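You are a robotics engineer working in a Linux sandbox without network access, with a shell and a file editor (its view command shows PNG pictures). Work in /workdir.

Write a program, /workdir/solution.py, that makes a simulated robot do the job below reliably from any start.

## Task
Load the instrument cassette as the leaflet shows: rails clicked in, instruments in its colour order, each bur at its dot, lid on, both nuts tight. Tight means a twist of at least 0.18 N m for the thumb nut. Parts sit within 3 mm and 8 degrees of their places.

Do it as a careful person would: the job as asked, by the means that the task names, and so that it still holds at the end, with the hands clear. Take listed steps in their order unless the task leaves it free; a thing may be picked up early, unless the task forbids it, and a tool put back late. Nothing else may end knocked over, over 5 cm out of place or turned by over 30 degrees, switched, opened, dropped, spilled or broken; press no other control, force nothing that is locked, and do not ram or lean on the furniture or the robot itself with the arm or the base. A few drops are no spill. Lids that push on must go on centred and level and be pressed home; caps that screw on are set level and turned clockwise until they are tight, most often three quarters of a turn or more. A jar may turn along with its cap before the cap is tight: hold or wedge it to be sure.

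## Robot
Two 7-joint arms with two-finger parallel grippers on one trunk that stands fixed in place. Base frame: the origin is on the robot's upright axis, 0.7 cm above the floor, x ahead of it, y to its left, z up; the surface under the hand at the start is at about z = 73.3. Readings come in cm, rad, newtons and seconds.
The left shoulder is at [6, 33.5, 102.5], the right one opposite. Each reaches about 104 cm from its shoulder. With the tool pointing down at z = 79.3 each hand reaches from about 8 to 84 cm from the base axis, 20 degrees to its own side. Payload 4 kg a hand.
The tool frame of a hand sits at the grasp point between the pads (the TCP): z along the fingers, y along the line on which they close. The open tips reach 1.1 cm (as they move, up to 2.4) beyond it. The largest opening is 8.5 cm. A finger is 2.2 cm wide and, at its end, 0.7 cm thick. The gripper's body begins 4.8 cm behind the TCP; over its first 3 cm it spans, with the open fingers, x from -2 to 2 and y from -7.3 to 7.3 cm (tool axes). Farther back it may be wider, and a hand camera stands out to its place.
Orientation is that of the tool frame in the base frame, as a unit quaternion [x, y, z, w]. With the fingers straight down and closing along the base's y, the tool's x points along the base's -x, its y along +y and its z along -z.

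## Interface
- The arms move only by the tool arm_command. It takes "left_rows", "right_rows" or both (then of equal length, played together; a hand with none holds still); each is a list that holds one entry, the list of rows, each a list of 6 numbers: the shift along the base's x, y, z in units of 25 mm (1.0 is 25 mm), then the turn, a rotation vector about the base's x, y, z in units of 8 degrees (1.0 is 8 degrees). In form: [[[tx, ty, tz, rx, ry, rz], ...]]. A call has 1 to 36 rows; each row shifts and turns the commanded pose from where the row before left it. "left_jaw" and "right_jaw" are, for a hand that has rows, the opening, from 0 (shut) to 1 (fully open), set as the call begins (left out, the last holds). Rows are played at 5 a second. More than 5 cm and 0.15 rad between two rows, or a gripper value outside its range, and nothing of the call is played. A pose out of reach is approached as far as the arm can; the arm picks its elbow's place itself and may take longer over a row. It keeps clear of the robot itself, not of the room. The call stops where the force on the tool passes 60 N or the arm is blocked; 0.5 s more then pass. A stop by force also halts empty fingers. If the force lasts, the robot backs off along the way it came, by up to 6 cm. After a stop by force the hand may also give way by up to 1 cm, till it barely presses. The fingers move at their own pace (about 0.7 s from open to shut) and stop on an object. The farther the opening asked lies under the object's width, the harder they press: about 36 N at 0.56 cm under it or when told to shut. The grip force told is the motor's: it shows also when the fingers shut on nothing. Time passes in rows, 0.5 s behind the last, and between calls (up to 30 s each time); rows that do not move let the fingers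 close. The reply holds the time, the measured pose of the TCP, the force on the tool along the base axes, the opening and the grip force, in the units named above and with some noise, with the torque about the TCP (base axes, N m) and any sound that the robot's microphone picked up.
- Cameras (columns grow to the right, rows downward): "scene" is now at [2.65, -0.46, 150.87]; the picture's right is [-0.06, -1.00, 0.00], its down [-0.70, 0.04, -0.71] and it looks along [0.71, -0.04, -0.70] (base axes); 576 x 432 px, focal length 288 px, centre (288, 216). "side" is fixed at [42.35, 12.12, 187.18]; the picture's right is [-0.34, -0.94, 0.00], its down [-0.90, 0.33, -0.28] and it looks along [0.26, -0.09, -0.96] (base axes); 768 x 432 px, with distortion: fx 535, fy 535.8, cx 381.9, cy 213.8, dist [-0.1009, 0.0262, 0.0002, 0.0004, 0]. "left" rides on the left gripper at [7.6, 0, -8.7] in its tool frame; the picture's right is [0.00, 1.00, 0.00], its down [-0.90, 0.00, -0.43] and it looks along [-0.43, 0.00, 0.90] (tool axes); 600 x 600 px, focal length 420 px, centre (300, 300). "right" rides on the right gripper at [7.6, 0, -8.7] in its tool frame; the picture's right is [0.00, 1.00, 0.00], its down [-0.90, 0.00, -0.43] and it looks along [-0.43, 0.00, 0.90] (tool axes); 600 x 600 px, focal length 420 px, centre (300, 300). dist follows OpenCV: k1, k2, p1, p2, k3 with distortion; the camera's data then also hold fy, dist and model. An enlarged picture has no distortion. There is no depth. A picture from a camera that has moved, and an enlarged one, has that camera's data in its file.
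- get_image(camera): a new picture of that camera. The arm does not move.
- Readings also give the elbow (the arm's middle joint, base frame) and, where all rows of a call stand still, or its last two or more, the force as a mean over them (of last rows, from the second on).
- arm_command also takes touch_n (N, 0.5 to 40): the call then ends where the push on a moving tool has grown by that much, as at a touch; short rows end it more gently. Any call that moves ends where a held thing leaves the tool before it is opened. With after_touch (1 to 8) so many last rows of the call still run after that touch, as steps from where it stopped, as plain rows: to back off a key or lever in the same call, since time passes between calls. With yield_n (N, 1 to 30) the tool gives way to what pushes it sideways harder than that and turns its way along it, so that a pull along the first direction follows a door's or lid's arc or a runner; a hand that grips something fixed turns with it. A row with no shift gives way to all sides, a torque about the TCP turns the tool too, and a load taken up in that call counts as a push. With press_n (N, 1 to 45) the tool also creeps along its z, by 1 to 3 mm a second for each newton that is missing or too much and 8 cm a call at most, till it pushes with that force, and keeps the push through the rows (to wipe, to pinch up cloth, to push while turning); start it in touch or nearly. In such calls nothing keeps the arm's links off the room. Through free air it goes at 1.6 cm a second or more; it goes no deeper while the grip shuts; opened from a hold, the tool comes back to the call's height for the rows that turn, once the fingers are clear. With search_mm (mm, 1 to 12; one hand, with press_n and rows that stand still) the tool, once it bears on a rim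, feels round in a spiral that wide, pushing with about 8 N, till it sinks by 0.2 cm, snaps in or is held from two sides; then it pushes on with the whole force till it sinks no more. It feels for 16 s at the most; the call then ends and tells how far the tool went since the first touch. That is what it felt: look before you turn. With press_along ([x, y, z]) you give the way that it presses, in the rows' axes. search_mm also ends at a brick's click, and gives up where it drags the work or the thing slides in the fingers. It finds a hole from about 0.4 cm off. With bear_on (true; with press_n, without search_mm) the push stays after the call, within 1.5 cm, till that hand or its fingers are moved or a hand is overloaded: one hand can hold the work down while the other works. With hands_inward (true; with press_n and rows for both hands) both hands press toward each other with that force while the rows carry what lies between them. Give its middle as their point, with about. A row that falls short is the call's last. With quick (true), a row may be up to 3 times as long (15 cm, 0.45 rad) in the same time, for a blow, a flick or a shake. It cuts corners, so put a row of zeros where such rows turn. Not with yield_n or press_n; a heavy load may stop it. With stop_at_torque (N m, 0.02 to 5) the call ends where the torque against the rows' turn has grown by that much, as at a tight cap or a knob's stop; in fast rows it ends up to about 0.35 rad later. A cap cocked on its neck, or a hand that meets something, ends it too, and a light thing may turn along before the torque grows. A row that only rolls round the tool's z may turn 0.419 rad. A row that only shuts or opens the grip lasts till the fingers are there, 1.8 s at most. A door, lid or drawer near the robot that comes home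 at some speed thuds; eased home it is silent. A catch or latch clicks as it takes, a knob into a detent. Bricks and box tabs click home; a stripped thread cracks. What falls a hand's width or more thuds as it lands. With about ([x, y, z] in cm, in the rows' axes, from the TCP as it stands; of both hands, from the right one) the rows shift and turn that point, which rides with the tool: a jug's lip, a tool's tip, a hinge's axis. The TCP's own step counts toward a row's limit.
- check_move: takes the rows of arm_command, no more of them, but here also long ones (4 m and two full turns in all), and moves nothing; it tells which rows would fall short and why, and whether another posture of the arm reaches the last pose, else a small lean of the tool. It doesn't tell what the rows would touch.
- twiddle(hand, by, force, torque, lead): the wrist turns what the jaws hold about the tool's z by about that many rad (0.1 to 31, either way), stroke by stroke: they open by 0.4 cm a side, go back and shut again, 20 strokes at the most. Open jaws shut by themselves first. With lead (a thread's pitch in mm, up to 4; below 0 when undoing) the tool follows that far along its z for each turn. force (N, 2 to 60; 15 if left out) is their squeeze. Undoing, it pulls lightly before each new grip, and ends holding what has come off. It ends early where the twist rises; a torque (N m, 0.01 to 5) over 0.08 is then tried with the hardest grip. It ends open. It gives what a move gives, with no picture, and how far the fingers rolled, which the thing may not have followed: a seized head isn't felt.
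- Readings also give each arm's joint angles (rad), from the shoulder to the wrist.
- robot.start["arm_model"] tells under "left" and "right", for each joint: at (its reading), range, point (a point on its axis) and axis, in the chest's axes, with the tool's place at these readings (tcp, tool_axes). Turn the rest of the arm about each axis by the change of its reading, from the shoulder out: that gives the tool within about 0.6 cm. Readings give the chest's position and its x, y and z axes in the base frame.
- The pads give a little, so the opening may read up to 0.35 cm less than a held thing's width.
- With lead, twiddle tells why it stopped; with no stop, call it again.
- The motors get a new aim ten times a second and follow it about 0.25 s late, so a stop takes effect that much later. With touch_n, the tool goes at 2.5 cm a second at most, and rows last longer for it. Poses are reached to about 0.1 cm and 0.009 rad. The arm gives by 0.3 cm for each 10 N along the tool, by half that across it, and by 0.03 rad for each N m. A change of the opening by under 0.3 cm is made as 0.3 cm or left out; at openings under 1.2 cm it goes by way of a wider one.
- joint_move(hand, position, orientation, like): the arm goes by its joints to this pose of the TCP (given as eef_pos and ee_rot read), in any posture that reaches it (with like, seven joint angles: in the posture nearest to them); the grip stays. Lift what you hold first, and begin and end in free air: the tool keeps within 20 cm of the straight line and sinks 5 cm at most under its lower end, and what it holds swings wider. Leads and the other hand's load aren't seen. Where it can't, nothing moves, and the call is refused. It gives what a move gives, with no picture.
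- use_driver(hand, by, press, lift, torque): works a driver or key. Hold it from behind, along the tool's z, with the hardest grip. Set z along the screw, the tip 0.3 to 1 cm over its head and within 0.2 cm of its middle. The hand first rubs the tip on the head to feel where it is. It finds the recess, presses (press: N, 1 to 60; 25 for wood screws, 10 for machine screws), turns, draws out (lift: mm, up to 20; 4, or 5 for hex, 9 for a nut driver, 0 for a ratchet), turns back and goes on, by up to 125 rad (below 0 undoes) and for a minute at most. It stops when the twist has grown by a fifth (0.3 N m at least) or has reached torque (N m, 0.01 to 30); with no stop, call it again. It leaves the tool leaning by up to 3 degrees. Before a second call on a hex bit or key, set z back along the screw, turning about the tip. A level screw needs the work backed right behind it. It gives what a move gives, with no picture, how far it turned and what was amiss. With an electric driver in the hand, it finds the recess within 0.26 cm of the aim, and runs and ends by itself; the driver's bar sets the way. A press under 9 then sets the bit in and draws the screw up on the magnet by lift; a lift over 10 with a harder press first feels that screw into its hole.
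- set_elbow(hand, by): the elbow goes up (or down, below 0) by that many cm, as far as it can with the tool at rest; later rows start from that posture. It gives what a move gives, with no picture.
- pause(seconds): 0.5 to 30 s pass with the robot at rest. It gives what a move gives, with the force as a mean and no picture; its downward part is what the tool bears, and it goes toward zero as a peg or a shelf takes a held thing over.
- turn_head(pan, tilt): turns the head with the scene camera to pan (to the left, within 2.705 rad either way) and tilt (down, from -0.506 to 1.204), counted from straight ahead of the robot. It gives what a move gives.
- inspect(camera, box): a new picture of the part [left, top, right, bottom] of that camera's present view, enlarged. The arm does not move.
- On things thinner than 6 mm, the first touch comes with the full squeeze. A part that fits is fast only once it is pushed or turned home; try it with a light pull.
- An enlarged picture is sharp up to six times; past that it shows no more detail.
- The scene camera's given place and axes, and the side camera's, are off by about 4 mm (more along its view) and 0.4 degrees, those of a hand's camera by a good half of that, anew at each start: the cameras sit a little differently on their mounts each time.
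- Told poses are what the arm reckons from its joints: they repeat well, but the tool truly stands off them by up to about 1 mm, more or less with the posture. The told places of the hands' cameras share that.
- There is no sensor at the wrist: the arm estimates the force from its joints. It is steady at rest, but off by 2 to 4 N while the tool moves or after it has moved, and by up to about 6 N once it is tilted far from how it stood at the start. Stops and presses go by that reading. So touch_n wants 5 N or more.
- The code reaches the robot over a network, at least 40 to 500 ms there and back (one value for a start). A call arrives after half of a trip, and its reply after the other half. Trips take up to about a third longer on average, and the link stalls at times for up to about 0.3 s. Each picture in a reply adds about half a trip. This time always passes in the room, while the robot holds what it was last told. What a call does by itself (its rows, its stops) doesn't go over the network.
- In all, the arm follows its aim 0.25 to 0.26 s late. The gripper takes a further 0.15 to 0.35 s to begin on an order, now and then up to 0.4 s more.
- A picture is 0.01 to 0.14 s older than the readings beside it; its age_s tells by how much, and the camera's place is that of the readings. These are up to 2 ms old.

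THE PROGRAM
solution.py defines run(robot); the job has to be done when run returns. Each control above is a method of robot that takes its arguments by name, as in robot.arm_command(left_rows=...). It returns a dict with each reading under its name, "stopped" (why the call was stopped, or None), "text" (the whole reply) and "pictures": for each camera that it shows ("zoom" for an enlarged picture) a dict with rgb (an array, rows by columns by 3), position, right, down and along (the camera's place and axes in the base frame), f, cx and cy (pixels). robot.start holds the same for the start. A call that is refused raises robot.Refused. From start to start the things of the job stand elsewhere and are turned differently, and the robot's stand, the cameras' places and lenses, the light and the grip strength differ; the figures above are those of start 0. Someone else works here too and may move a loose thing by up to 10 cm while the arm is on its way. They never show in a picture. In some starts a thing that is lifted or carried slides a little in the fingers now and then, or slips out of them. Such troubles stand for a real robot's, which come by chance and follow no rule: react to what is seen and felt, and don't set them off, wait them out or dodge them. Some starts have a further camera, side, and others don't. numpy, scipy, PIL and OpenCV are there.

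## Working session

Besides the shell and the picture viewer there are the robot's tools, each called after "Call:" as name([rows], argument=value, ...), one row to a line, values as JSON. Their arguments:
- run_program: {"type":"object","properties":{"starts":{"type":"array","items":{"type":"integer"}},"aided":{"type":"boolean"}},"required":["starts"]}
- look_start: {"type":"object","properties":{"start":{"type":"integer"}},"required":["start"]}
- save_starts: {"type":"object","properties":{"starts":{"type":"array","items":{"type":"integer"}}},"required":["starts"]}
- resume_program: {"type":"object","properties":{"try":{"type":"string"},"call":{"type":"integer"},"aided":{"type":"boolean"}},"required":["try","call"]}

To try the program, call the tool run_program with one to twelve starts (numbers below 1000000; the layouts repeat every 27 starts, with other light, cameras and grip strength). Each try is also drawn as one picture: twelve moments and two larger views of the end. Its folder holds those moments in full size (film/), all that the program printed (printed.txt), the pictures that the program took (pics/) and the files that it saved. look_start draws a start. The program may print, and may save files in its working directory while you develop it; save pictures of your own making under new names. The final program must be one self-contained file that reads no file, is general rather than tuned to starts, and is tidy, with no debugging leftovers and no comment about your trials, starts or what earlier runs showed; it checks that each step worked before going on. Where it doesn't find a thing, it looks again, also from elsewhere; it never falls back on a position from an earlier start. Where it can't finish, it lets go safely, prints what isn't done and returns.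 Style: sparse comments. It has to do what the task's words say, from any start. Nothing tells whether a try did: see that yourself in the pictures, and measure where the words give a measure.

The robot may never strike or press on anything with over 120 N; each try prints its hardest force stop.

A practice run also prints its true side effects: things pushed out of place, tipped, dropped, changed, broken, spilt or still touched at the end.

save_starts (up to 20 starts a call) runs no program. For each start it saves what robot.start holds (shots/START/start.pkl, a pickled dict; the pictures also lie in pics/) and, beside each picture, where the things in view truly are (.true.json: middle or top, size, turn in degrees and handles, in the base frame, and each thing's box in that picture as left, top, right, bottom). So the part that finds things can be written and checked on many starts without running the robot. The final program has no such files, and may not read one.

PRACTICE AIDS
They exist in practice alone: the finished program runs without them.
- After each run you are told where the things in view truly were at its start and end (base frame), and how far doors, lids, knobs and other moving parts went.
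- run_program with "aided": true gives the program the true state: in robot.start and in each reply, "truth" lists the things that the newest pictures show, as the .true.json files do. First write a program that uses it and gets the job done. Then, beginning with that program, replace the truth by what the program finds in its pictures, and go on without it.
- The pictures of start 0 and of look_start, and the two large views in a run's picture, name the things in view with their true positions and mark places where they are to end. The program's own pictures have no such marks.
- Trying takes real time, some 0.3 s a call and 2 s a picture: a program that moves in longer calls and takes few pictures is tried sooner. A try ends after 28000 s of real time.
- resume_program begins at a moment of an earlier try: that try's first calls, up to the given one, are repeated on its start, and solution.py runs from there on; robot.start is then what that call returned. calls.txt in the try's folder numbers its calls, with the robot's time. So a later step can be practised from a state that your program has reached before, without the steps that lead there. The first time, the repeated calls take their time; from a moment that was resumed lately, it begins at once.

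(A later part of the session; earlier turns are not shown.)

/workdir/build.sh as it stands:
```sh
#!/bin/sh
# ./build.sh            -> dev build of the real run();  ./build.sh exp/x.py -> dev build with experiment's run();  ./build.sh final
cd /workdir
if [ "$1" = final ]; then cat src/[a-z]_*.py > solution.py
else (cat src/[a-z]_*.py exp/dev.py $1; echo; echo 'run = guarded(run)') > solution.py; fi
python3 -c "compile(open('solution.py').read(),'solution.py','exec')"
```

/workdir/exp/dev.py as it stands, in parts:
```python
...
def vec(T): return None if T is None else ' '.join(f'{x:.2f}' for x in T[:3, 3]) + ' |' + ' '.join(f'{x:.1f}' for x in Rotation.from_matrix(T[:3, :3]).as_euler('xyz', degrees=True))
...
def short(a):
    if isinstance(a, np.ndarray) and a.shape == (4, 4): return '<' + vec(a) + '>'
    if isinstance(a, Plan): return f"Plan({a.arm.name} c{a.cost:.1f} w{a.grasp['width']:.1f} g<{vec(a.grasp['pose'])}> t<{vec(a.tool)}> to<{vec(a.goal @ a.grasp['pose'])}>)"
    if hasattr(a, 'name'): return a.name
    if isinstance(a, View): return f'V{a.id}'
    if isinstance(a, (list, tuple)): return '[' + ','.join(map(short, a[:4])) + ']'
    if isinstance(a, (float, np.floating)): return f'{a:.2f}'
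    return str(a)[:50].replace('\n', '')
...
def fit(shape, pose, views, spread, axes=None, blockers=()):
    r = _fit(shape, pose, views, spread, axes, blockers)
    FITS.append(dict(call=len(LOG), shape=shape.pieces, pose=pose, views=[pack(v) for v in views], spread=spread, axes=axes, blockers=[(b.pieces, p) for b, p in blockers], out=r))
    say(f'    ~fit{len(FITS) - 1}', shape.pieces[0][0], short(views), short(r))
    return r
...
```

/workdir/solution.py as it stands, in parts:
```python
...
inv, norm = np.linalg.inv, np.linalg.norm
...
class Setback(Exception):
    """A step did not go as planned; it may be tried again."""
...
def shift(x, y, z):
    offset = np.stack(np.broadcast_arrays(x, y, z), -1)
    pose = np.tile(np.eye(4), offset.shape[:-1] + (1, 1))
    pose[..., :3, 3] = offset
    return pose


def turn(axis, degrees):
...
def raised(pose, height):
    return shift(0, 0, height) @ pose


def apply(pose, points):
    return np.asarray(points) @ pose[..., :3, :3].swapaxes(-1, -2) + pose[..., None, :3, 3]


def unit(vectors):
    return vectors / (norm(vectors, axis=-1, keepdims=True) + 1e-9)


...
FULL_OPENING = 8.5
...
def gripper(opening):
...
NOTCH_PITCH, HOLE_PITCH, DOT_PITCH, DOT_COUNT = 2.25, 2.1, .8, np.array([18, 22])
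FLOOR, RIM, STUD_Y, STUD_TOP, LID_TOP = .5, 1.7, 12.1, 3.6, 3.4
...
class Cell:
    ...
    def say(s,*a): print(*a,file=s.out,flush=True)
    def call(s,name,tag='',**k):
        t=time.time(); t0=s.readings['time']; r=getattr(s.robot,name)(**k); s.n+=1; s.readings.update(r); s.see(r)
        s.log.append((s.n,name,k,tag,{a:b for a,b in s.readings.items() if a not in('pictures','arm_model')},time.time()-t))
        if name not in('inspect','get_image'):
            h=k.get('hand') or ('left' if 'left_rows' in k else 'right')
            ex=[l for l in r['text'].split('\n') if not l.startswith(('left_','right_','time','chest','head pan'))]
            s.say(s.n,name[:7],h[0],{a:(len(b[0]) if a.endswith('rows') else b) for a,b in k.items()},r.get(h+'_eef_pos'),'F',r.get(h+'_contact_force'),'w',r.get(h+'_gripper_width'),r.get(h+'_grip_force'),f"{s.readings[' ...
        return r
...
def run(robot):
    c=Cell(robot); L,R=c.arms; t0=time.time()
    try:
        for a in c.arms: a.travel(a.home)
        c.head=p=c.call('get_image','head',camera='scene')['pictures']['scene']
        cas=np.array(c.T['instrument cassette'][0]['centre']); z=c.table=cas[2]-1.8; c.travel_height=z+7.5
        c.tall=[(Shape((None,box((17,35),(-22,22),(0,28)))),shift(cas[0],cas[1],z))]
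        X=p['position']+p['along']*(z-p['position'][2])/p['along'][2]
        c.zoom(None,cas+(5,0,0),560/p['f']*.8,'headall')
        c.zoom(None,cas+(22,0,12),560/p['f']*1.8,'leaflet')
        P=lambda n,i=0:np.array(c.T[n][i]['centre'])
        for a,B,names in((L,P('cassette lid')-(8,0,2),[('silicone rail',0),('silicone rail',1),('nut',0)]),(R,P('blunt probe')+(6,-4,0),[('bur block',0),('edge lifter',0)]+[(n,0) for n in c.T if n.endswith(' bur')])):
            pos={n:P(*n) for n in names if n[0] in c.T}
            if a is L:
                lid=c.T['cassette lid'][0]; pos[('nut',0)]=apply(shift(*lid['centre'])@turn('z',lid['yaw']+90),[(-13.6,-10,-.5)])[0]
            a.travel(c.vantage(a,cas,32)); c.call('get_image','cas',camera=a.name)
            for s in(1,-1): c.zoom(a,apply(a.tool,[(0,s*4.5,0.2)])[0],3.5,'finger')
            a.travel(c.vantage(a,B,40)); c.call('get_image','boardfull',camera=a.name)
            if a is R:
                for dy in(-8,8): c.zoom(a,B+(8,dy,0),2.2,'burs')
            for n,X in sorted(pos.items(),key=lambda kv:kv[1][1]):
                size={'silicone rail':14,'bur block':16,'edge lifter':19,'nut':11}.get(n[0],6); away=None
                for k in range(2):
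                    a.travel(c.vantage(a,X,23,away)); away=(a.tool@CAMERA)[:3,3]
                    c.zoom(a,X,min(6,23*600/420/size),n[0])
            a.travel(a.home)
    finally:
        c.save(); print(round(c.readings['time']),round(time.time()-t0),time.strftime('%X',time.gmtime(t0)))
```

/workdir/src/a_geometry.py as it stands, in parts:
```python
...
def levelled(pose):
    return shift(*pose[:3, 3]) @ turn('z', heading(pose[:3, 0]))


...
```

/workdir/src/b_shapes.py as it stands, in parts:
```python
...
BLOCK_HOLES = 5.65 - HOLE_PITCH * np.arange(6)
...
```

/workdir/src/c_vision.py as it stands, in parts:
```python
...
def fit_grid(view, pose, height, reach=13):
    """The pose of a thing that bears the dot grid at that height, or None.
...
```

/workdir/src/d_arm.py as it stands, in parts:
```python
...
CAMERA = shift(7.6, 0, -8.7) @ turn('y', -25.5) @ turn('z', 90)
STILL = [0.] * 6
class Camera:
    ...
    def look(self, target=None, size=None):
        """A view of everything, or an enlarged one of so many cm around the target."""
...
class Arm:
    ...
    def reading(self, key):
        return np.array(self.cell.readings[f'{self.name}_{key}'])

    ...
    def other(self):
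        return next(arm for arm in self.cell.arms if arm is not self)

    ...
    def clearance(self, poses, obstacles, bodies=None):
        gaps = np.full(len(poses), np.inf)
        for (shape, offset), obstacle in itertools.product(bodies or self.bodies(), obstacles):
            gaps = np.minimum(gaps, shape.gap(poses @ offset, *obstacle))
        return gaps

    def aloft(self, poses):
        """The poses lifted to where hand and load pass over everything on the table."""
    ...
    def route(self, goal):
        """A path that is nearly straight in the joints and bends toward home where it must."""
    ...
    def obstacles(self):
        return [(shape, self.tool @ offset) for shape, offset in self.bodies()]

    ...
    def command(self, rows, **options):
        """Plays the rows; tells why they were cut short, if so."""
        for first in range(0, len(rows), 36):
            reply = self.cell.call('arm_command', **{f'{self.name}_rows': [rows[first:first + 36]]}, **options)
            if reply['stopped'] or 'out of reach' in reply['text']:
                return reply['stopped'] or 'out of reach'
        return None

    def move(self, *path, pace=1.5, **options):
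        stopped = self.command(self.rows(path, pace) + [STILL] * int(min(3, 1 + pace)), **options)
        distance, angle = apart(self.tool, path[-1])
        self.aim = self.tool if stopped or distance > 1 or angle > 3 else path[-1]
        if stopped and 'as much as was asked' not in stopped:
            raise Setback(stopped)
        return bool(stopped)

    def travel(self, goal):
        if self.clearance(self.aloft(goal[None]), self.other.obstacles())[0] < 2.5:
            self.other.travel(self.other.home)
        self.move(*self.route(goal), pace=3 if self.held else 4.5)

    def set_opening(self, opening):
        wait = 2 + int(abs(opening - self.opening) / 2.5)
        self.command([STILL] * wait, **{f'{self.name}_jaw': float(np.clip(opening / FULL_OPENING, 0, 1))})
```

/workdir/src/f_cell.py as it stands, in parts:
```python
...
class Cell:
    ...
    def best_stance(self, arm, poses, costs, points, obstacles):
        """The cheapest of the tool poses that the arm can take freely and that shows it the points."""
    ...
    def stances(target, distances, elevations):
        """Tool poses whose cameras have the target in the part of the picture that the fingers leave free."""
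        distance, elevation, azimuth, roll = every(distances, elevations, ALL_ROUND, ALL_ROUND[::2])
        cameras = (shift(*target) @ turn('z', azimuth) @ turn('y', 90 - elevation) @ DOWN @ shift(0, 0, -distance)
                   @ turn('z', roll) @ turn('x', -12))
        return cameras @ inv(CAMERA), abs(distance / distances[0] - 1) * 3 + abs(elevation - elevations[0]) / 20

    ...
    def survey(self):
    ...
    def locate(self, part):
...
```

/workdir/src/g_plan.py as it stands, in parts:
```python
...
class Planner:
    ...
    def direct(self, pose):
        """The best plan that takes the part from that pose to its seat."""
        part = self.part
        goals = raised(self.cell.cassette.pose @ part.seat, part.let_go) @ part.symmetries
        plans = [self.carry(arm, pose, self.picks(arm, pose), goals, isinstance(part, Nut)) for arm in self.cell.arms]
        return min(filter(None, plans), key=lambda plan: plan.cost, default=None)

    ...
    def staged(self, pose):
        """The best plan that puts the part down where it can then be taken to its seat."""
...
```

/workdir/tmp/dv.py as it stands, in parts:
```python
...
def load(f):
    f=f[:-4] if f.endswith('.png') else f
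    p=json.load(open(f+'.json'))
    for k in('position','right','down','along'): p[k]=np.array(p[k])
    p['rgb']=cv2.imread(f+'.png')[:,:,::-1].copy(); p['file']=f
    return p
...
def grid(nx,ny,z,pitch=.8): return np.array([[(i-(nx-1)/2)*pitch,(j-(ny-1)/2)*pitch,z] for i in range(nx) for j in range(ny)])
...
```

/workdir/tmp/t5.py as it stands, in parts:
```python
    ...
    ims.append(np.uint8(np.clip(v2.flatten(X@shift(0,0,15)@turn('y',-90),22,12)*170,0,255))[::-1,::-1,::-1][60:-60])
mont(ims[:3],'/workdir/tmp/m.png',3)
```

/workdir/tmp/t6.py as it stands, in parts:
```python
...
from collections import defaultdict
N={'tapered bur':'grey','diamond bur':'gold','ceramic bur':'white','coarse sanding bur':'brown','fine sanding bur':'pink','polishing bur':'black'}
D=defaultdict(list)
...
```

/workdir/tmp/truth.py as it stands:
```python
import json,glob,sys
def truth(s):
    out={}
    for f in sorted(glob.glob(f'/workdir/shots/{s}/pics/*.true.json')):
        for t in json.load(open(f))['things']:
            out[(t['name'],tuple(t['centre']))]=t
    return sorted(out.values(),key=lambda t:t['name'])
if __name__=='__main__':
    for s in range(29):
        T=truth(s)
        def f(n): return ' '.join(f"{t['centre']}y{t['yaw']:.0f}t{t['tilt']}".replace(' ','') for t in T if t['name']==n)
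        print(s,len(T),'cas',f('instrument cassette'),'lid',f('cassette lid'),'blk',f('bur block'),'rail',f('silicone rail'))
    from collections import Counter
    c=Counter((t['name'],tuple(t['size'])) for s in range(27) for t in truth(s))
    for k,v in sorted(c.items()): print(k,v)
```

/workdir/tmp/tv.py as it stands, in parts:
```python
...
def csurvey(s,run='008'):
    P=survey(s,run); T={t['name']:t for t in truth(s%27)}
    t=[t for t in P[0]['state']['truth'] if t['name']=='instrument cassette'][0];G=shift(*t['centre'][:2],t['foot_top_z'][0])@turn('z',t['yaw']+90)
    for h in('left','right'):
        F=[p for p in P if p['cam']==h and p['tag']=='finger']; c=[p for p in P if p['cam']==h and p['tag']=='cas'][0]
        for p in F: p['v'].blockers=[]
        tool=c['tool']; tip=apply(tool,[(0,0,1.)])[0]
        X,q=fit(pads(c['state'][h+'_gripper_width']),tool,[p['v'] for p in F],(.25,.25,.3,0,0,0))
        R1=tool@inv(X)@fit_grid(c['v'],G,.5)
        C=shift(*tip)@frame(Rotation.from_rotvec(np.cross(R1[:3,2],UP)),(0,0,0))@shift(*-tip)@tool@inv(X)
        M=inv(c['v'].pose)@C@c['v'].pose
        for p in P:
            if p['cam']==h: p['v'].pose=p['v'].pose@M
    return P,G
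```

```bash
cd /workdir && python3 - <<'E'
s=open('src/d_arm.py').read()
s=s.replace("""    def travel(self, goal):
        if self.clearance(self.aloft(goal[None]), self.other.obstacles())[0] < 2.5:
            self.other.travel(self.other.home)
        self.move(*self.route(goal), pace=3 if self.held else 4.5)

    def set_opening(self, opening):
        wait = 2 + int(abs(opening - self.opening) / 2.5)
        self.command([STILL] * wait, **{f'{self.name}_jaw': float(np.clip(opening / FULL_OPENING, 0, 1))})
""","""    def travel(self, goal, opening=None):
        path = self.route(goal)
        if goal is not self.home and self.clearance(np.array(path[10:]), self.other.obstacles()).min() < 2:
            self.other.travel(self.other.home)
            path = self.route(goal)
        self.move(*path, pace=3 if self.held else 4.5, **self.jaw(opening))

    def jaw(self, opening):
        return {} if opening is None else {f'{self.name}_jaw': float(np.clip(opening / FULL_OPENING, 0, 1))}

    def set_opening(self, opening):
        self.command([STILL] * (3 + int(abs(opening - self.opening) / 2.5)), **self.jaw(opening))

    def rise(self):
        self.move(raised(self.aim, 1), self.aloft(raised(self.aim, 2)[None])[0])
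""")
open('src/d_arm.py','w').write(s)
E
cat > src/h_job.py <<'E'


# ---------------------------------------------------------------- the job

class Job:
    def __init__(self, robot):
        self.cell = Cell(robot)

    def take(self, part, plan):
        cell, arm, grasp = self.cell, plan.arm, plan.grasp
        arm.travel(raised(plan.tool, HOVER), max(grasp['opening'], 3.5))
        view = arm.camera.look(part.centre, 2 * part.shape.radius + 3)
        if part is cell.lid:
            pose = fit_grid(view, part.pose, LID_TOP)
            share = pose is not None
        else:
            pose, share = fit(part.shape, part.pose, [view], (.2, .2, .03, 0, 0, 1.5), shift(*part.centre),
                              cell.obstacles(part, *cell.burs) if isinstance(part, Round) and part.pose[2, 2] > .9 else ())
        if share < .55:
            raise Setback(f'the {part.name} is no longer where it was')
        part.pose = pose
        tool = pose @ grasp['pose']
        arm.move(raised(tool, 1.8), pace=.25, **arm.jaw(grasp['opening']))
        arm.move(tool, pace=.25, touch_n=8)
        if arm.tool[2, 3] - tool[2, 3] > .3:
            raise Setback(f'the fingers met something on the way to the {part.name}')
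        arm.set_opening(0)
        if abs(arm.opening - grasp['width'] + .1) > .35:
            raise Setback(f'the fingers did not close on the {part.name}')
        arm.held, arm.grip = part, inv(arm.tool) @ pose
        arm.move(raised(tool, 1.5), pace=.4)
        arm.rise()
E
cat > exp/e1.py <<'E'

def true_of(part):
    N={'grey bur':'tapered bur','gold bur':'diamond bur','white bur':'ceramic bur','brown bur':'coarse sanding bur','pink bur':'fine sanding bur','black bur':'polishing bur','lid':'cassette lid','bur block':'bur block','red instrument':'blunt probe','yellow instrument':'small curette','green instrument':'groove file','purple instrument':'edge lifter','orange instrument':'packing spatula'}
    n=N.get(part.name,'silicone rail' if 'rail' in part.name else 'thumb nut')
    return [(t['centre'],t['yaw'],t['tilt'],t['foot_top_z']) for t in TRUTH.get(n,[])]
def seats(c):
    for p in c.instruments: p.seat=shift(-1.69+NOTCH_PITCH*(2-['orange','purple','green','yellow','red'].index(p.colour)),0,FLOOR+1.15)@turn('z',90)
    for p,x in zip(c.burs,BLOCK_HOLES): p.seat=c.block.seat@shift(x,0,.3)
def watch(c,arm,part,hover):
    w=arm.other; views=[]; grid=c.cassette; h=FLOOR
    if isinstance(part,Nut): grid=c.lid; h=LID_TOP
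    P=hover@arm.grip; target=apply(P,[part.shape.middle*(1,1,.5)])[0]
    pts=apply(P,[(0,0,.1),(0,0,.6),(0,0,1.2),(0,0,1.8)] if isinstance(part,Round) else part.shape.points[::3])
    for k in range(1 if part is c.lid else 2):
        poses,costs=c.stances(target,(26,32),(35,45,55))
        rays=unit((poses@CAMERA)[:,:3,3]-target)
        for v in views: costs+=np.maximum(0,40-np.degrees(np.arccos(np.clip(rays@unit(v.eye-target),-1,1))))/5
        w.travel(c.best_stance(w,poses,costs,pts,c.obstacles()+[(gripper(arm.opening),hover)]),FULL_OPENING)
        seen=fit_grid(w.camera.look(grid.centre,24),grid.pose,h)
        if seen is None: seen=grid.pose
        if k==0:
            c.cassette.pose=levelled(seen@inv(grid.pose)@c.cassette.pose)
            for p in c.parts:
                if p.seated: p.pose=c.cassette.pose@p.seat
            arm.travel(hover)
        v=w.camera.look(target,2*part.shape.radius+3); v.pose=grid.pose@inv(seen)@v.pose; views.append(v); fix=grid.pose@inv(seen)
    arm.camera.look(target,2*part.shape.radius+3)
    P=arm.tool@arm.grip
    if part is c.lid: X=fit_grid(views[0],P,LID_TOP)
    else: X,q=fit(part.shape,P,views,(.2,.15,.2,2,5,2),arm.tool@shift(0,0,2))
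    say('inhand',vec(inv(P)@X),apply(X,[part.shape.middle])[0],true_of(part))
    arm.grip=inv(arm.tool)@X
    return fix
def place(j,part):
    c=j.cell
    c.locate(part); say('loc',part.centre,true_of(part))
    plan=Planner(c,part).direct(part.pose); say(short(plan))
    if not plan: return
    j.take(part,plan); arm=plan.arm
    sym=inv(raised(c.cassette.pose@part.seat,part.let_go))@plan.goal
    G=lambda h:raised(c.cassette.pose@part.seat@sym,h)@inv(arm.grip)
    fix=watch(c,arm,part,G(max(part.entry+.7,1.8)))
    arm.move(G(part.entry+.15),pace=.3)
    def rel(): say('   rel',vec(inv(c.cassette.pose@part.seat@sym)@arm.tool@arm.grip))
    rel()
    for h in np.r_[np.linspace(part.entry-.1,part.let_go,5),[-.2,-.4,-.6,-.8,-1] if not part.let_go else []]:
        arm.move(G(h),pace=.1); arm.command([STILL]*2); say('h',round(h,2)); rel()
        if arm.reading('contact_force')[2]>(10 if isinstance(part,(Round,Lid)) else 30): break
    if isinstance(part,Nut):
        r=c.call('twiddle',hand=arm.name,by=25,lead=1.,torque=.22,force=30); arm.aim=arm.tool; rel()
    arm.held=None; arm.set_opening(plan.grasp['width']+RELEASE)
    arm.move(raised(arm.aim,2),pace=.4); arm.rise()
    part.pose=c.cassette.pose@part.seat; part.seated=True
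    v=arm.other.camera.look(part.centre,2*part.shape.radius+3); v.pose=fix@v.pose
    X=fit_grid(v,part.pose,LID_TOP) if part is c.lid else fit(part.shape,part.pose,[v],(.05,.05,.3,3,3,1),None,c.obstacles(part))[0]
    say('seated',vec(inv(part.pose)@X),part.centre,true_of(part))
def run(robot):
    j=Job(robot); c=j.cell; c.survey(); seats(c)
    for p in c.parts: say(p.name,None if p.pose is None else p.centre,true_of(p))
    for part in c.parts:
        try: place(j,part)
        except Setback as e:
            print(part.name,e)
            for a in c.arms:
                a.held=None; a.set_opening(a.opening+.5); a.rise()
E
./build.sh exp/e1.py; cat > tmp/fake.py <<'E'
# smoke test of planning with truth poses
import os,sys,pickle,time;os.chdir('/workdir/tmp');sys.path.insert(0,'.')
from truth import truth
exec(open('../solution.py').read())
def make(s):
    class R: start=pickle.load(open(f'../shots/{s}/start.pkl','rb'))
    c=Cell(R);T={}
    for t in truth(s): T.setdefault(t['name'],[]).append(t)
    def P(t,dy=90): return shift(*t['centre'][:2],t['foot_top_z'][0])@turn('z',t['yaw']+dy)
    c.cassette.pose=P(T['instrument cassette'][0]);z=c.table=c.cassette.pose[2,3]
    c.lid.pose=P(T['cassette lid'][0]);c.lid.pose[2,3]=z+.8;c.boards[0].pose=c.lid.pose@shift(-5.3,0,-.8)
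    c.boards[1].pose=P(T['blunt probe'][0])@shift(3.05,-3.4,0);c.boards[1].pose[2,3]=z
    c.leaflet.pose=shift(*c.cassette.pose[:3,3]+(23,3,0))@turn('y',30)
    for p,x in zip(c.instruments,(0,-4,8,-8,4)): p.pose=c.boards[1].pose@shift(x-3.05,3.4,2)@turn('z',90)
    for p,x in zip(c.nuts,(-11.2,-16.2)): p.pose=c.lid.pose@shift(x,-9.9,0)
    for p,t in zip(c.rails,T['silicone rail']): p.pose=shift(*t['centre'])@turn('z',t['yaw']+90)@turn('x',90*(t['tilt']>40))@shift(0,0,-.9)
    t=T['bur block'][0];c.block.pose=shift(*t['centre'])@turn('z',t['yaw']+180)@shift(0,0,-.75)
    for p,n in zip(c.burs,('tapered','diamond','ceramic','coarse sanding','fine sanding','polishing')):
        t=T[n+' bur'][0];p.pose=shift(*t['centre'])@turn('z',np.random.uniform(0,360))@turn('y',t['tilt'])@shift(0,0,-1.75)
    for p in c.instruments: p.seat=shift(-1.69+NOTCH_PITCH*(2-['orange','purple','green','yellow','red'].index(p.colour)),0,FLOOR+1.15)@turn('z',90)
    for p,x in zip(c.burs,BLOCK_HOLES): p.seat=c.block.seat@shift(x,0,.3)
    return c
if __name__=='__main__':
  for s in range(27):
    c=make(s);out=[];t0=time.time()
    for p in c.parts:
        pl=Planner(c,p);d=pl.direct(p.pose)
        if d: out.append(f'{d.arm.name[0]}{d.cost:.1f}')
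        else:
            d=pl.staged(p.pose);out.append(f'S{d.cost:.0f}' if d else 'XX')
        p.pose=c.cassette.pose@p.seat
    print(s,*[f'{o:5}' for o in out],round(time.time()-t0))
E
python3 tmp/fake.py
```

```text
0 l0.0  l0.0  S50   r0.0  r0.2  r0.0  r0.0  r0.1  S5    r1.7  r1.6  r0.2  r0.2  r4.7  l0.2  l0.0  S0    5
1 l0.0  l0.0  S50   S50   l0.2  r0.0  r0.0  r0.1  XX    r0.7  XX    r0.5  r0.3  r0.2  l0.0  l0.0  l0.0  5
2 r3.5  l0.0  S50   r0.0  r0.0  r0.0  r0.0  r0.0  XX    XX    r4.9  l2.9  r0.0  S4    l0.0  l0.0  l0.0  4
3 l0.4  S4    S50   r0.0  r0.0  r0.0  r0.0  r0.0  S2    r1.7  r1.6  XX    S5    r1.7  l0.0  l0.0  l0.0  5
4 l2.2  l0.0  S50   r0.0  r0.0  r0.0  r0.0  r0.0  S2    r1.8  r4.3  r2.9  r0.0  r0.0  l0.0  l0.0  S0    6
5 r3.8  l0.0  S50   r0.0  r0.0  r0.0  r0.0  r0.0  XX    r0.2  XX    XX    r2.0  XX    l0.0  l0.0  l0.0  3
6 l2.4  l0.0  S50   r0.0  l0.0  r0.0  r0.0  l0.2  XX    r2.0  r1.7  r5.2  S6    r0.7  l0.0  l0.0  l0.0  4
7 l2.5  l2.0  S50   r0.0  r0.2  r0.0  r0.0  r0.1  r0.7  XX    r0.2  S5    l1.8  r0.2  l0.2  l0.0  l0.0  4
8 l3.2  l0.0  S50   r0.0  r0.0  r0.0  r0.0  r0.0  XX    r1.8  r0.0  S2    XX    r0.0  l0.0  l0.0  r0.0  3
9 r2.2  l0.0  S50   r0.0  r0.0  r0.2  r0.0  r0.0  XX    r2.0  r1.6  r0.0  r2.9  r3.1  l0.0  l0.0  r0.0  3
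10 l3.6  l0.0  S50   r0.0  r0.7  r0.1  r0.2  r0.3  r0.7  S2    S3    r0.7  r2.1  S4    l0.2  l0.0  S0    6
11 S4    l0.0  S50   r0.0  r0.0  r0.0  r0.0  r0.0  r5.8  r1.7  XX    r0.2  r0.2  l2.1  l0.0  l0.0  l0.0  4
12 r2.2  l0.0  S50   r0.0  r0.0  r0.0  r0.0  r0.0  XX    S2    r1.7  r0.0  S3    r1.8  l0.0  l0.0  r0.0  6
13 r2.4  l0.0  S50   r0.0  r0.0  r0.0  r0.0  r0.0  S6    r2.9  S2    XX    XX    S2    l0.0  l0.0  l0.0  6
14 S4    l0.0  S50   S50   r0.0  r0.0  r0.0  r0.0  r0.2  S3    S3    r1.9  S2    S4    l0.2  l0.0  r0.7  8
15 l0.0  l0.0  S50   r0.0  r0.2  r0.0  r0.0  r0.0  l4.0  r1.9  r0.2  r0.2  S2    S4    l0.1  l0.0  l0.0  5
16 S4    S4    S50   r0.0  r0.0  r0.0  r0.0  r0.0  XX    S2    XX    r0.2  XX    S2    l0.0  l0.0  l0.0  6
17 l3.3  l0.0  S50   r0.0  r0.0  r0.0  r0.0  r0.0  XX    XX    r1.6  S2    l1.9  r1.8  l0.0  l0.0  l0.0  4
18 S4    l0.0  S50   r0.0  r0.0  r0.0  r0.0  r0.0  l5.2  r1.8  r0.2  S5    r1.8  r1.8  l0.0  l0.0  l0.0  4
19 r3.5  l0.0  S50   S50   r0.0  r0.0  r0.0  r0.0  XX    XX    XX    r1.8  S6    S2    l0.1  l0.0  S0    7
20 S4    S4    S50   r0.0  r0.0  r0.0  r0.0  r0.0  r0.2  S3    XX    XX    S3    r0.0  l0.0  l0.0  l0.0  6
21 r2.4  l0.0  S50   S50   r0.0  r0.0  r0.0  r0.0  r0.0  r1.9  r1.5  r1.9  S2    r1.8  l0.0  l0.0  r0.0  6
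22 r2.4  S4    S50   S50   r0.0  r0.0  r0.0  r0.0  r0.2  XX    XX    S5    S5    XX    l0.0  l0.0  l0.0  7
23 l2.1  S4    S50   r0.0  r0.0  r0.0  r0.0  r0.0  r0.2  r0.2  r0.2  r1.9  r2.0  S4    l0.0  l0.0  l0.2  4
24 l2.6  l0.0  S50   r0.0  l0.2  r0.0  l0.0  r0.2  r0.7  r1.8  XX    S2    XX    r1.7  l0.0  l0.0  l0.0  4
25 S5    l0.0  S50   S50   r0.1  r0.0  r0.0  r0.0  r0.2  r1.8  r3.7  S7    XX    r0.2  l0.0  l0.0  S0    7
26 S4    l2.2  S50   r0.0  r0.0  r0.0  r0.0  r0.0  XX    S2    r1.7  r0.0  r0.0  r1.8  l0.0  l0.0  l0.3  4
```

```bash
cd /workdir && ls && ls src exp tmp runs 2>/dev/null | head -100 && wc -l src/* exp/* && cat build.sh
```

```text
build.sh
exp
pics
runs
shots
solution.py
src
start0
tmp
exp:
base0.py
base1.py
core0.py
dev.py
dev0.py
e1.py

runs:
003_start0
004_start1
004_start100
004_start2
004_start27
004_start3
004_start5000
004_start7
004_start77777
005_start0
006_start2
007_start9
008_start0
008_start14
008_start18
008_start2
008_start22
008_start26

src:
a_geometry.py
b_shapes.py
c_vision.py
d_arm.py
e_parts.py
f_cell.py
g_plan.py
h_job.py

tmp:
cal.pkl
casPT.pkl
col.py
dv.py
fake.py
g1.py
g2.py
g3.py
g4.py
g5.py
g6.py
g7.py
kin0.py
m.png
m2.png
mont.py
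out.txt
scenes0.png
scenes1.png
scenes2.png
t1.py
t2.py
t3.py
t4.py
t5.py
t6.py
truth.py
tv.py
  131 src/a_geometry.py
   83 src/b_shapes.py
  275 src/c_vision.py
  188 src/d_arm.py
  147 src/e_parts.py
  246 src/f_cell.py
  108 src/g_plan.py
   32 src/h_job.py
   49 exp/base0.py
   31 exp/base1.py
   89 exp/core0.py
   70 exp/dev.py
   38 exp/dev0.py
   65 exp/e1.py
 1552 total
#!/bin/sh
# ./build.sh            -> dev build of the real run();  ./build.sh exp/x.py -> dev build with experiment's run();  ./build.sh final
cd /workdir
if [ "$1" = final ]; then cat src/[a-z]_*.py > solution.py
else (cat src/[a-z]_*.py exp/dev.py $1; echo; echo 'run = guarded(run)') > solution.py; fi
python3 -c "compile(open('solution.py').read(),'solution.py','exec')"
```

```bash
cd /workdir && cat src/a_geometry.py src/b_shapes.py
```

```text
"""Loads the instrument cassette as its leaflet shows.

Lengths are in cm, angles in degrees (joints in rad), poses are 4x4 matrices in the base frame.
"""
import copy
import itertools
from dataclasses import dataclass

import cv2
import numpy as np
from scipy import ndimage
from scipy.optimize import least_squares
from scipy.spatial import cKDTree
from scipy.spatial.transform import Rotation, Slerp

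inv, norm = np.linalg.inv, np.linalg.norm
UP = np.array([0, 0, 1.])


class Setback(Exception):
    """A step did not go as planned; it may be tried again."""


# ---------------------------------------------------------------- geometry

def shift(x, y, z):
    offset = np.stack(np.broadcast_arrays(x, y, z), -1)
    pose = np.tile(np.eye(4), offset.shape[:-1] + (1, 1))
    pose[..., :3, 3] = offset
    return pose


def turn(axis, degrees):
    angle = np.radians(degrees)
    i, j = {'x': (1, 2), 'y': (2, 0), 'z': (0, 1)}[axis]
    pose = shift(0 * angle, 0, 0)
    pose[..., i, i] = pose[..., j, j] = np.cos(angle)
    pose[..., j, i], pose[..., i, j] = np.sin(angle), -np.sin(angle)
    return pose


def frame(rotation, place):
    pose = shift(*np.moveaxis(np.asarray(place), -1, 0))
    pose[..., :3, :3] = rotation.as_matrix()
    return pose


def nudge(step):
    """The pose for a shift and a rotation vector, six numbers in all."""
    return frame(Rotation.from_rotvec(step[3:], degrees=True), step[:3])


def raised(pose, height):
    return shift(0, 0, height) @ pose


def apply(pose, points):
    return np.asarray(points) @ pose[..., :3, :3].swapaxes(-1, -2) + pose[..., None, :3, 3]


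def unit(vectors):
    return vectors / (norm(vectors, axis=-1, keepdims=True) + 1e-9)


def heading(vector):
    return np.degrees(np.arctan2(vector[1], vector[0]))


def levelled(pose):
    return shift(*pose[:3, 3]) @ turn('z', heading(pose[:3, 0]))


def apart(a, b):
    """Distance and angle between poses."""
    cosine = ((a[..., :3, :3] * b[..., :3, :3]).sum((-1, -2)) - 1) / 2
    return norm(a[..., :3, 3] - b[..., :3, 3], axis=-1), np.degrees(np.arccos(np.clip(cosine, -1, 1)))


def every(*choices):
    return [grid.ravel() for grid in np.meshgrid(*choices, indexing='ij')]


DOWN = turn('x', 180)


def box(x, y, z):
    """Corners of a box; each extent is a pair of bounds or half a width."""
    return np.array(list(itertools.product(*((-a, a) if np.isscalar(a) else a for a in (x, y, z)))), float)


def lathe(*profile, sides=24):
    """Points of a body of revolution about z, from pairs of height and radius."""
    angles = np.arange(sides) * 2 * np.pi / sides
    return np.array([(r * np.cos(a), r * np.sin(a), z) for z, r in profile for a in angles])


class Shape:
    """A rigid body of convex pieces, each a colour and its corner points."""

    def __init__(self, *pieces):
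        self.pieces = pieces
        self.points = np.vstack([points for _, points in pieces])
        low, high = (np.array([bound(points, 0) for _, points in pieces]) for bound in (np.min, np.max))
        self.centres, self.halves = (high + low) / 2, (high - low) / 2
        self.middle, self.radius = (high.max(0) + low.min(0)) / 2, norm(high.max(0) - low.min(0)) / 2

    def lowest(self, poses):
        return (poses[..., 2, :3] @ self.points.T).min(-1) + poses[..., 2, 3]

    def gap(self, poses, other, other_pose):
        """Clearance from another shape at each pose, by separating axes of the pieces' boxes."""
        gaps = norm(apply(poses, [self.middle])[:, 0] - apply(other_pose, [other.middle]), axis=1)
        gaps -= self.radius + other.radius
        near = gaps < 5
        u, v = np.broadcast_arrays(poses[near, :3, :3].swapaxes(1, 2), other_pose[:3, :3].T)
        axes = unit(np.concatenate([u, v, np.cross(u[:, :, None], v[:, None]).reshape(-1, 9, 3) + 1e-6], 1))
        spans = []
        for shape, pose in ((self, poses[near]), (other, other_pose)):
            local = axes @ pose[..., :3, :3]
            spans.append(np.float32([local @ shape.centres.T + axes @ pose[..., :3, 3:], abs(local) @ shape.halves.T]))
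        a, b = spans[0][..., None], spans[1][..., None, :]
        gaps[near] = (abs(a[0] - b[0]) - a[1] - b[1]).max(1).min((1, 2))
        return gaps

    def hides(self, pose, eyes, points):
        """Whether the pieces' boxes stand between the eyes and the points."""
        eyes, points = (apply(inv(pose), np.atleast_2d(a))[:, None] for a in (eyes, points))
        ray = points - eyes + 1e-9
        middle, half = (self.centres - eyes) / ray, self.halves / abs(ray)
        enter, leave = (middle - half).max(-1), (middle + half).min(-1)
        return ((enter < leave) & (enter > .05) & (enter < .995)).any(-1)


# ---------------------------------------------------------------- the hand and the parts

FULL_OPENING = 8.5


def fingertip(opening):
    """How far the fingertips reach beyond the TCP."""
    return np.sqrt(5.75 ** 2 - (opening / 2 - .57) ** 2) - 3.35


def gripper(opening):
    half, tip = opening / 2, fingertip(opening)
    finger = [box(1.1, (half, half + .7), (tip - 3.8, tip)),
              box(.7, (half, half + 1.35), (tip - 3.8, tip - .9)),
              box(1.5, (half, half + 2.2), (tip - 5, tip - 3.3)),
              box(2, (half, half + 3.6), (tip - 6.5, tip - 4.1)),
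              box(2, (0, max(half + 3.2, 6.2)), (-9.5, tip - 6))]
    body = [box(3.8, 3.8, (-20, -6.4)), box((3, 10), 1.4, (-11.5, -8.3)), box((-5.5, 0), 2, (-12.5, -8)),
            box((0, 8.5), 4.6, (-16.5, -13.4)), box(5, 5, (-36, -14))]
    return Shape(*(('black', piece) for piece in finger + [piece * (1, -1, 1) for piece in finger] + body))


def pads(opening):
    """The finger pads as the hand's camera sees them, with rounded tips."""
    arc, tip = np.linspace(0, np.pi / 2, 5), fingertip(opening)
    profile = [*zip(.68 + .4 * np.cos(arc), tip - .4 + .4 * np.sin(arc)), (1.08, tip - 3.75)]
    pad = np.array([(side * x, opening / 2 + y, z) for x, z in profile for side in (1, -1) for y in (.02, .69)])
    return Shape(('any', pad), ('any', pad * (1, -1, 1)))


def bur(colour, *head):
    return Shape((colour, lathe(*head)), ('steel', lathe((0, .08), (.08, .15), (1.9, .15), sides=12)))


def instrument(colour):
    along_x = turn('y', 90)
    return Shape((colour, apply(along_x, lathe((-5.5, .35), (-4.8, .5), (4.8, .5), (5.5, .35)))),
                 (None, box(8.6, .35, .15)))


def tooth(x0, x1):
    return np.vstack([box((x0, x1), .6, (.65, 1.55)), box((x0 + .18, x1 - .18), .6, (1.55, 1.8))])


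def prism(corners, z):
    return np.array([(x, y, height) for x, y in corners for height in z])


def walls(x, y, z, thick):
    return [(None, piece * (side, side, 1)) for side in (1, -1)
            for piece in (box((x - thick, x), y, z), box(x, (y - thick, y), z))]


NOTCH_PITCH, HOLE_PITCH, DOT_PITCH, DOT_COUNT = 2.25, 2.1, .8, np.array([18, 22])
FLOOR, RIM, STUD_Y, STUD_TOP, LID_TOP = .5, 1.7, 12.1, 3.6, 3.4

CASSETTE = Shape((None, box(8, 9.6, (0, .8))), *walls(8, 9.6, (0, RIM), .3),
                 *((None, box(1.2, (9.6 * side, 13.3 * side), (0, RIM))) for side in (1, -1)),
                 *((None, box(.3, .3, (RIM, STUD_TOP)) + (0, STUD_Y * side, 0)) for side in (1, -1)))
LID = Shape(('teal', box(.7, 2.5, (LID_TOP, 5.1))), (None, box(8, 9.6, (0, LID_TOP))), (None, box(1.2, 13.3, (0, .3))))
RAIL = Shape(('teal', np.vstack([box(5.7, .6, (.15, .65)), box(5.55, .45, (0, .15))])),
             *(('teal', tooth(max(x - .6, -5.7), min(x + .6, 5.7))) for x in np.arange(-2.5, 3) * NOTCH_PITCH))
BLOCK_HOLES = 5.65 - HOLE_PITCH * np.arange(6)
BLOCK = Shape(('blue', prism([(6.7, 1.1), (6.7, -1.1), (-6.7, -1.1), (-6.7, .3), (-5.9, 1.1)], (0, 1.5))),
              *(('mark', lathe((1.5, .26)) + (x, .75, 0)) for x in BLOCK_HOLES))
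NUT = Shape(('blue', lathe((2.8, 1.26), (4, 1.26))), ('any', lathe((0, .65), (2.8, .65))), ('mark', lathe((4, .35))))
LEAFLET = Shape(('any', box((0, .1), 21, (0, 29.8))))
PLAIN_BOARD = Shape(('wood', box(13.4, 13.3, (0, .8))))
TOOL_BOARD = Shape(('wood', box(13.15, 13.1, (0, .8))), ('wood', box((10.05, 12.25), 12.5, (.8, 2))),
                   *((None, box((-12.65, 6.55), (y - .45, y + .45), (.8, 1.5))) for y in (-.6, 7.4)),
                   *((None, box(.3, .45, (1.5, 2.5)) + (x + side - 3.05, y, 0))
                     for x, side, y in zip(*every(range(-8, 9, 4), (-.8, .8), (-.6, 7.4)))))
RACK_HOLES = shift(11.15, np.arange(-10.5, 11, 4.2), .8)
BURS = {
    'grey': bur('grey', (1.92, .3), (2.12, .5), (2.9, .46), (3.42, .26), (3.52, .1)),
    'gold': bur('gold', (1.85, .25), (2.05, .5), (3.3, .5), (3.55, .35)),
    'white': bur('white', (1.85, .22), (2.3, .42), (2.95, .52), (3.3, .46), (3.5, .2)),
    'brown': bur('brown', (1.87, .45), (2.05, .65), (3.1, .65), (3.45, .45), (3.6, .15)),
    'pink': bur('pink', (1.87, .4), (1.98, .55), (3.1, .55), (3.42, .4), (3.52, .15)),
    'black': bur('black', (1.9, .35), (2, .51), (2.8, .51), (3.33, .32), (3.57, .1)),
}
```

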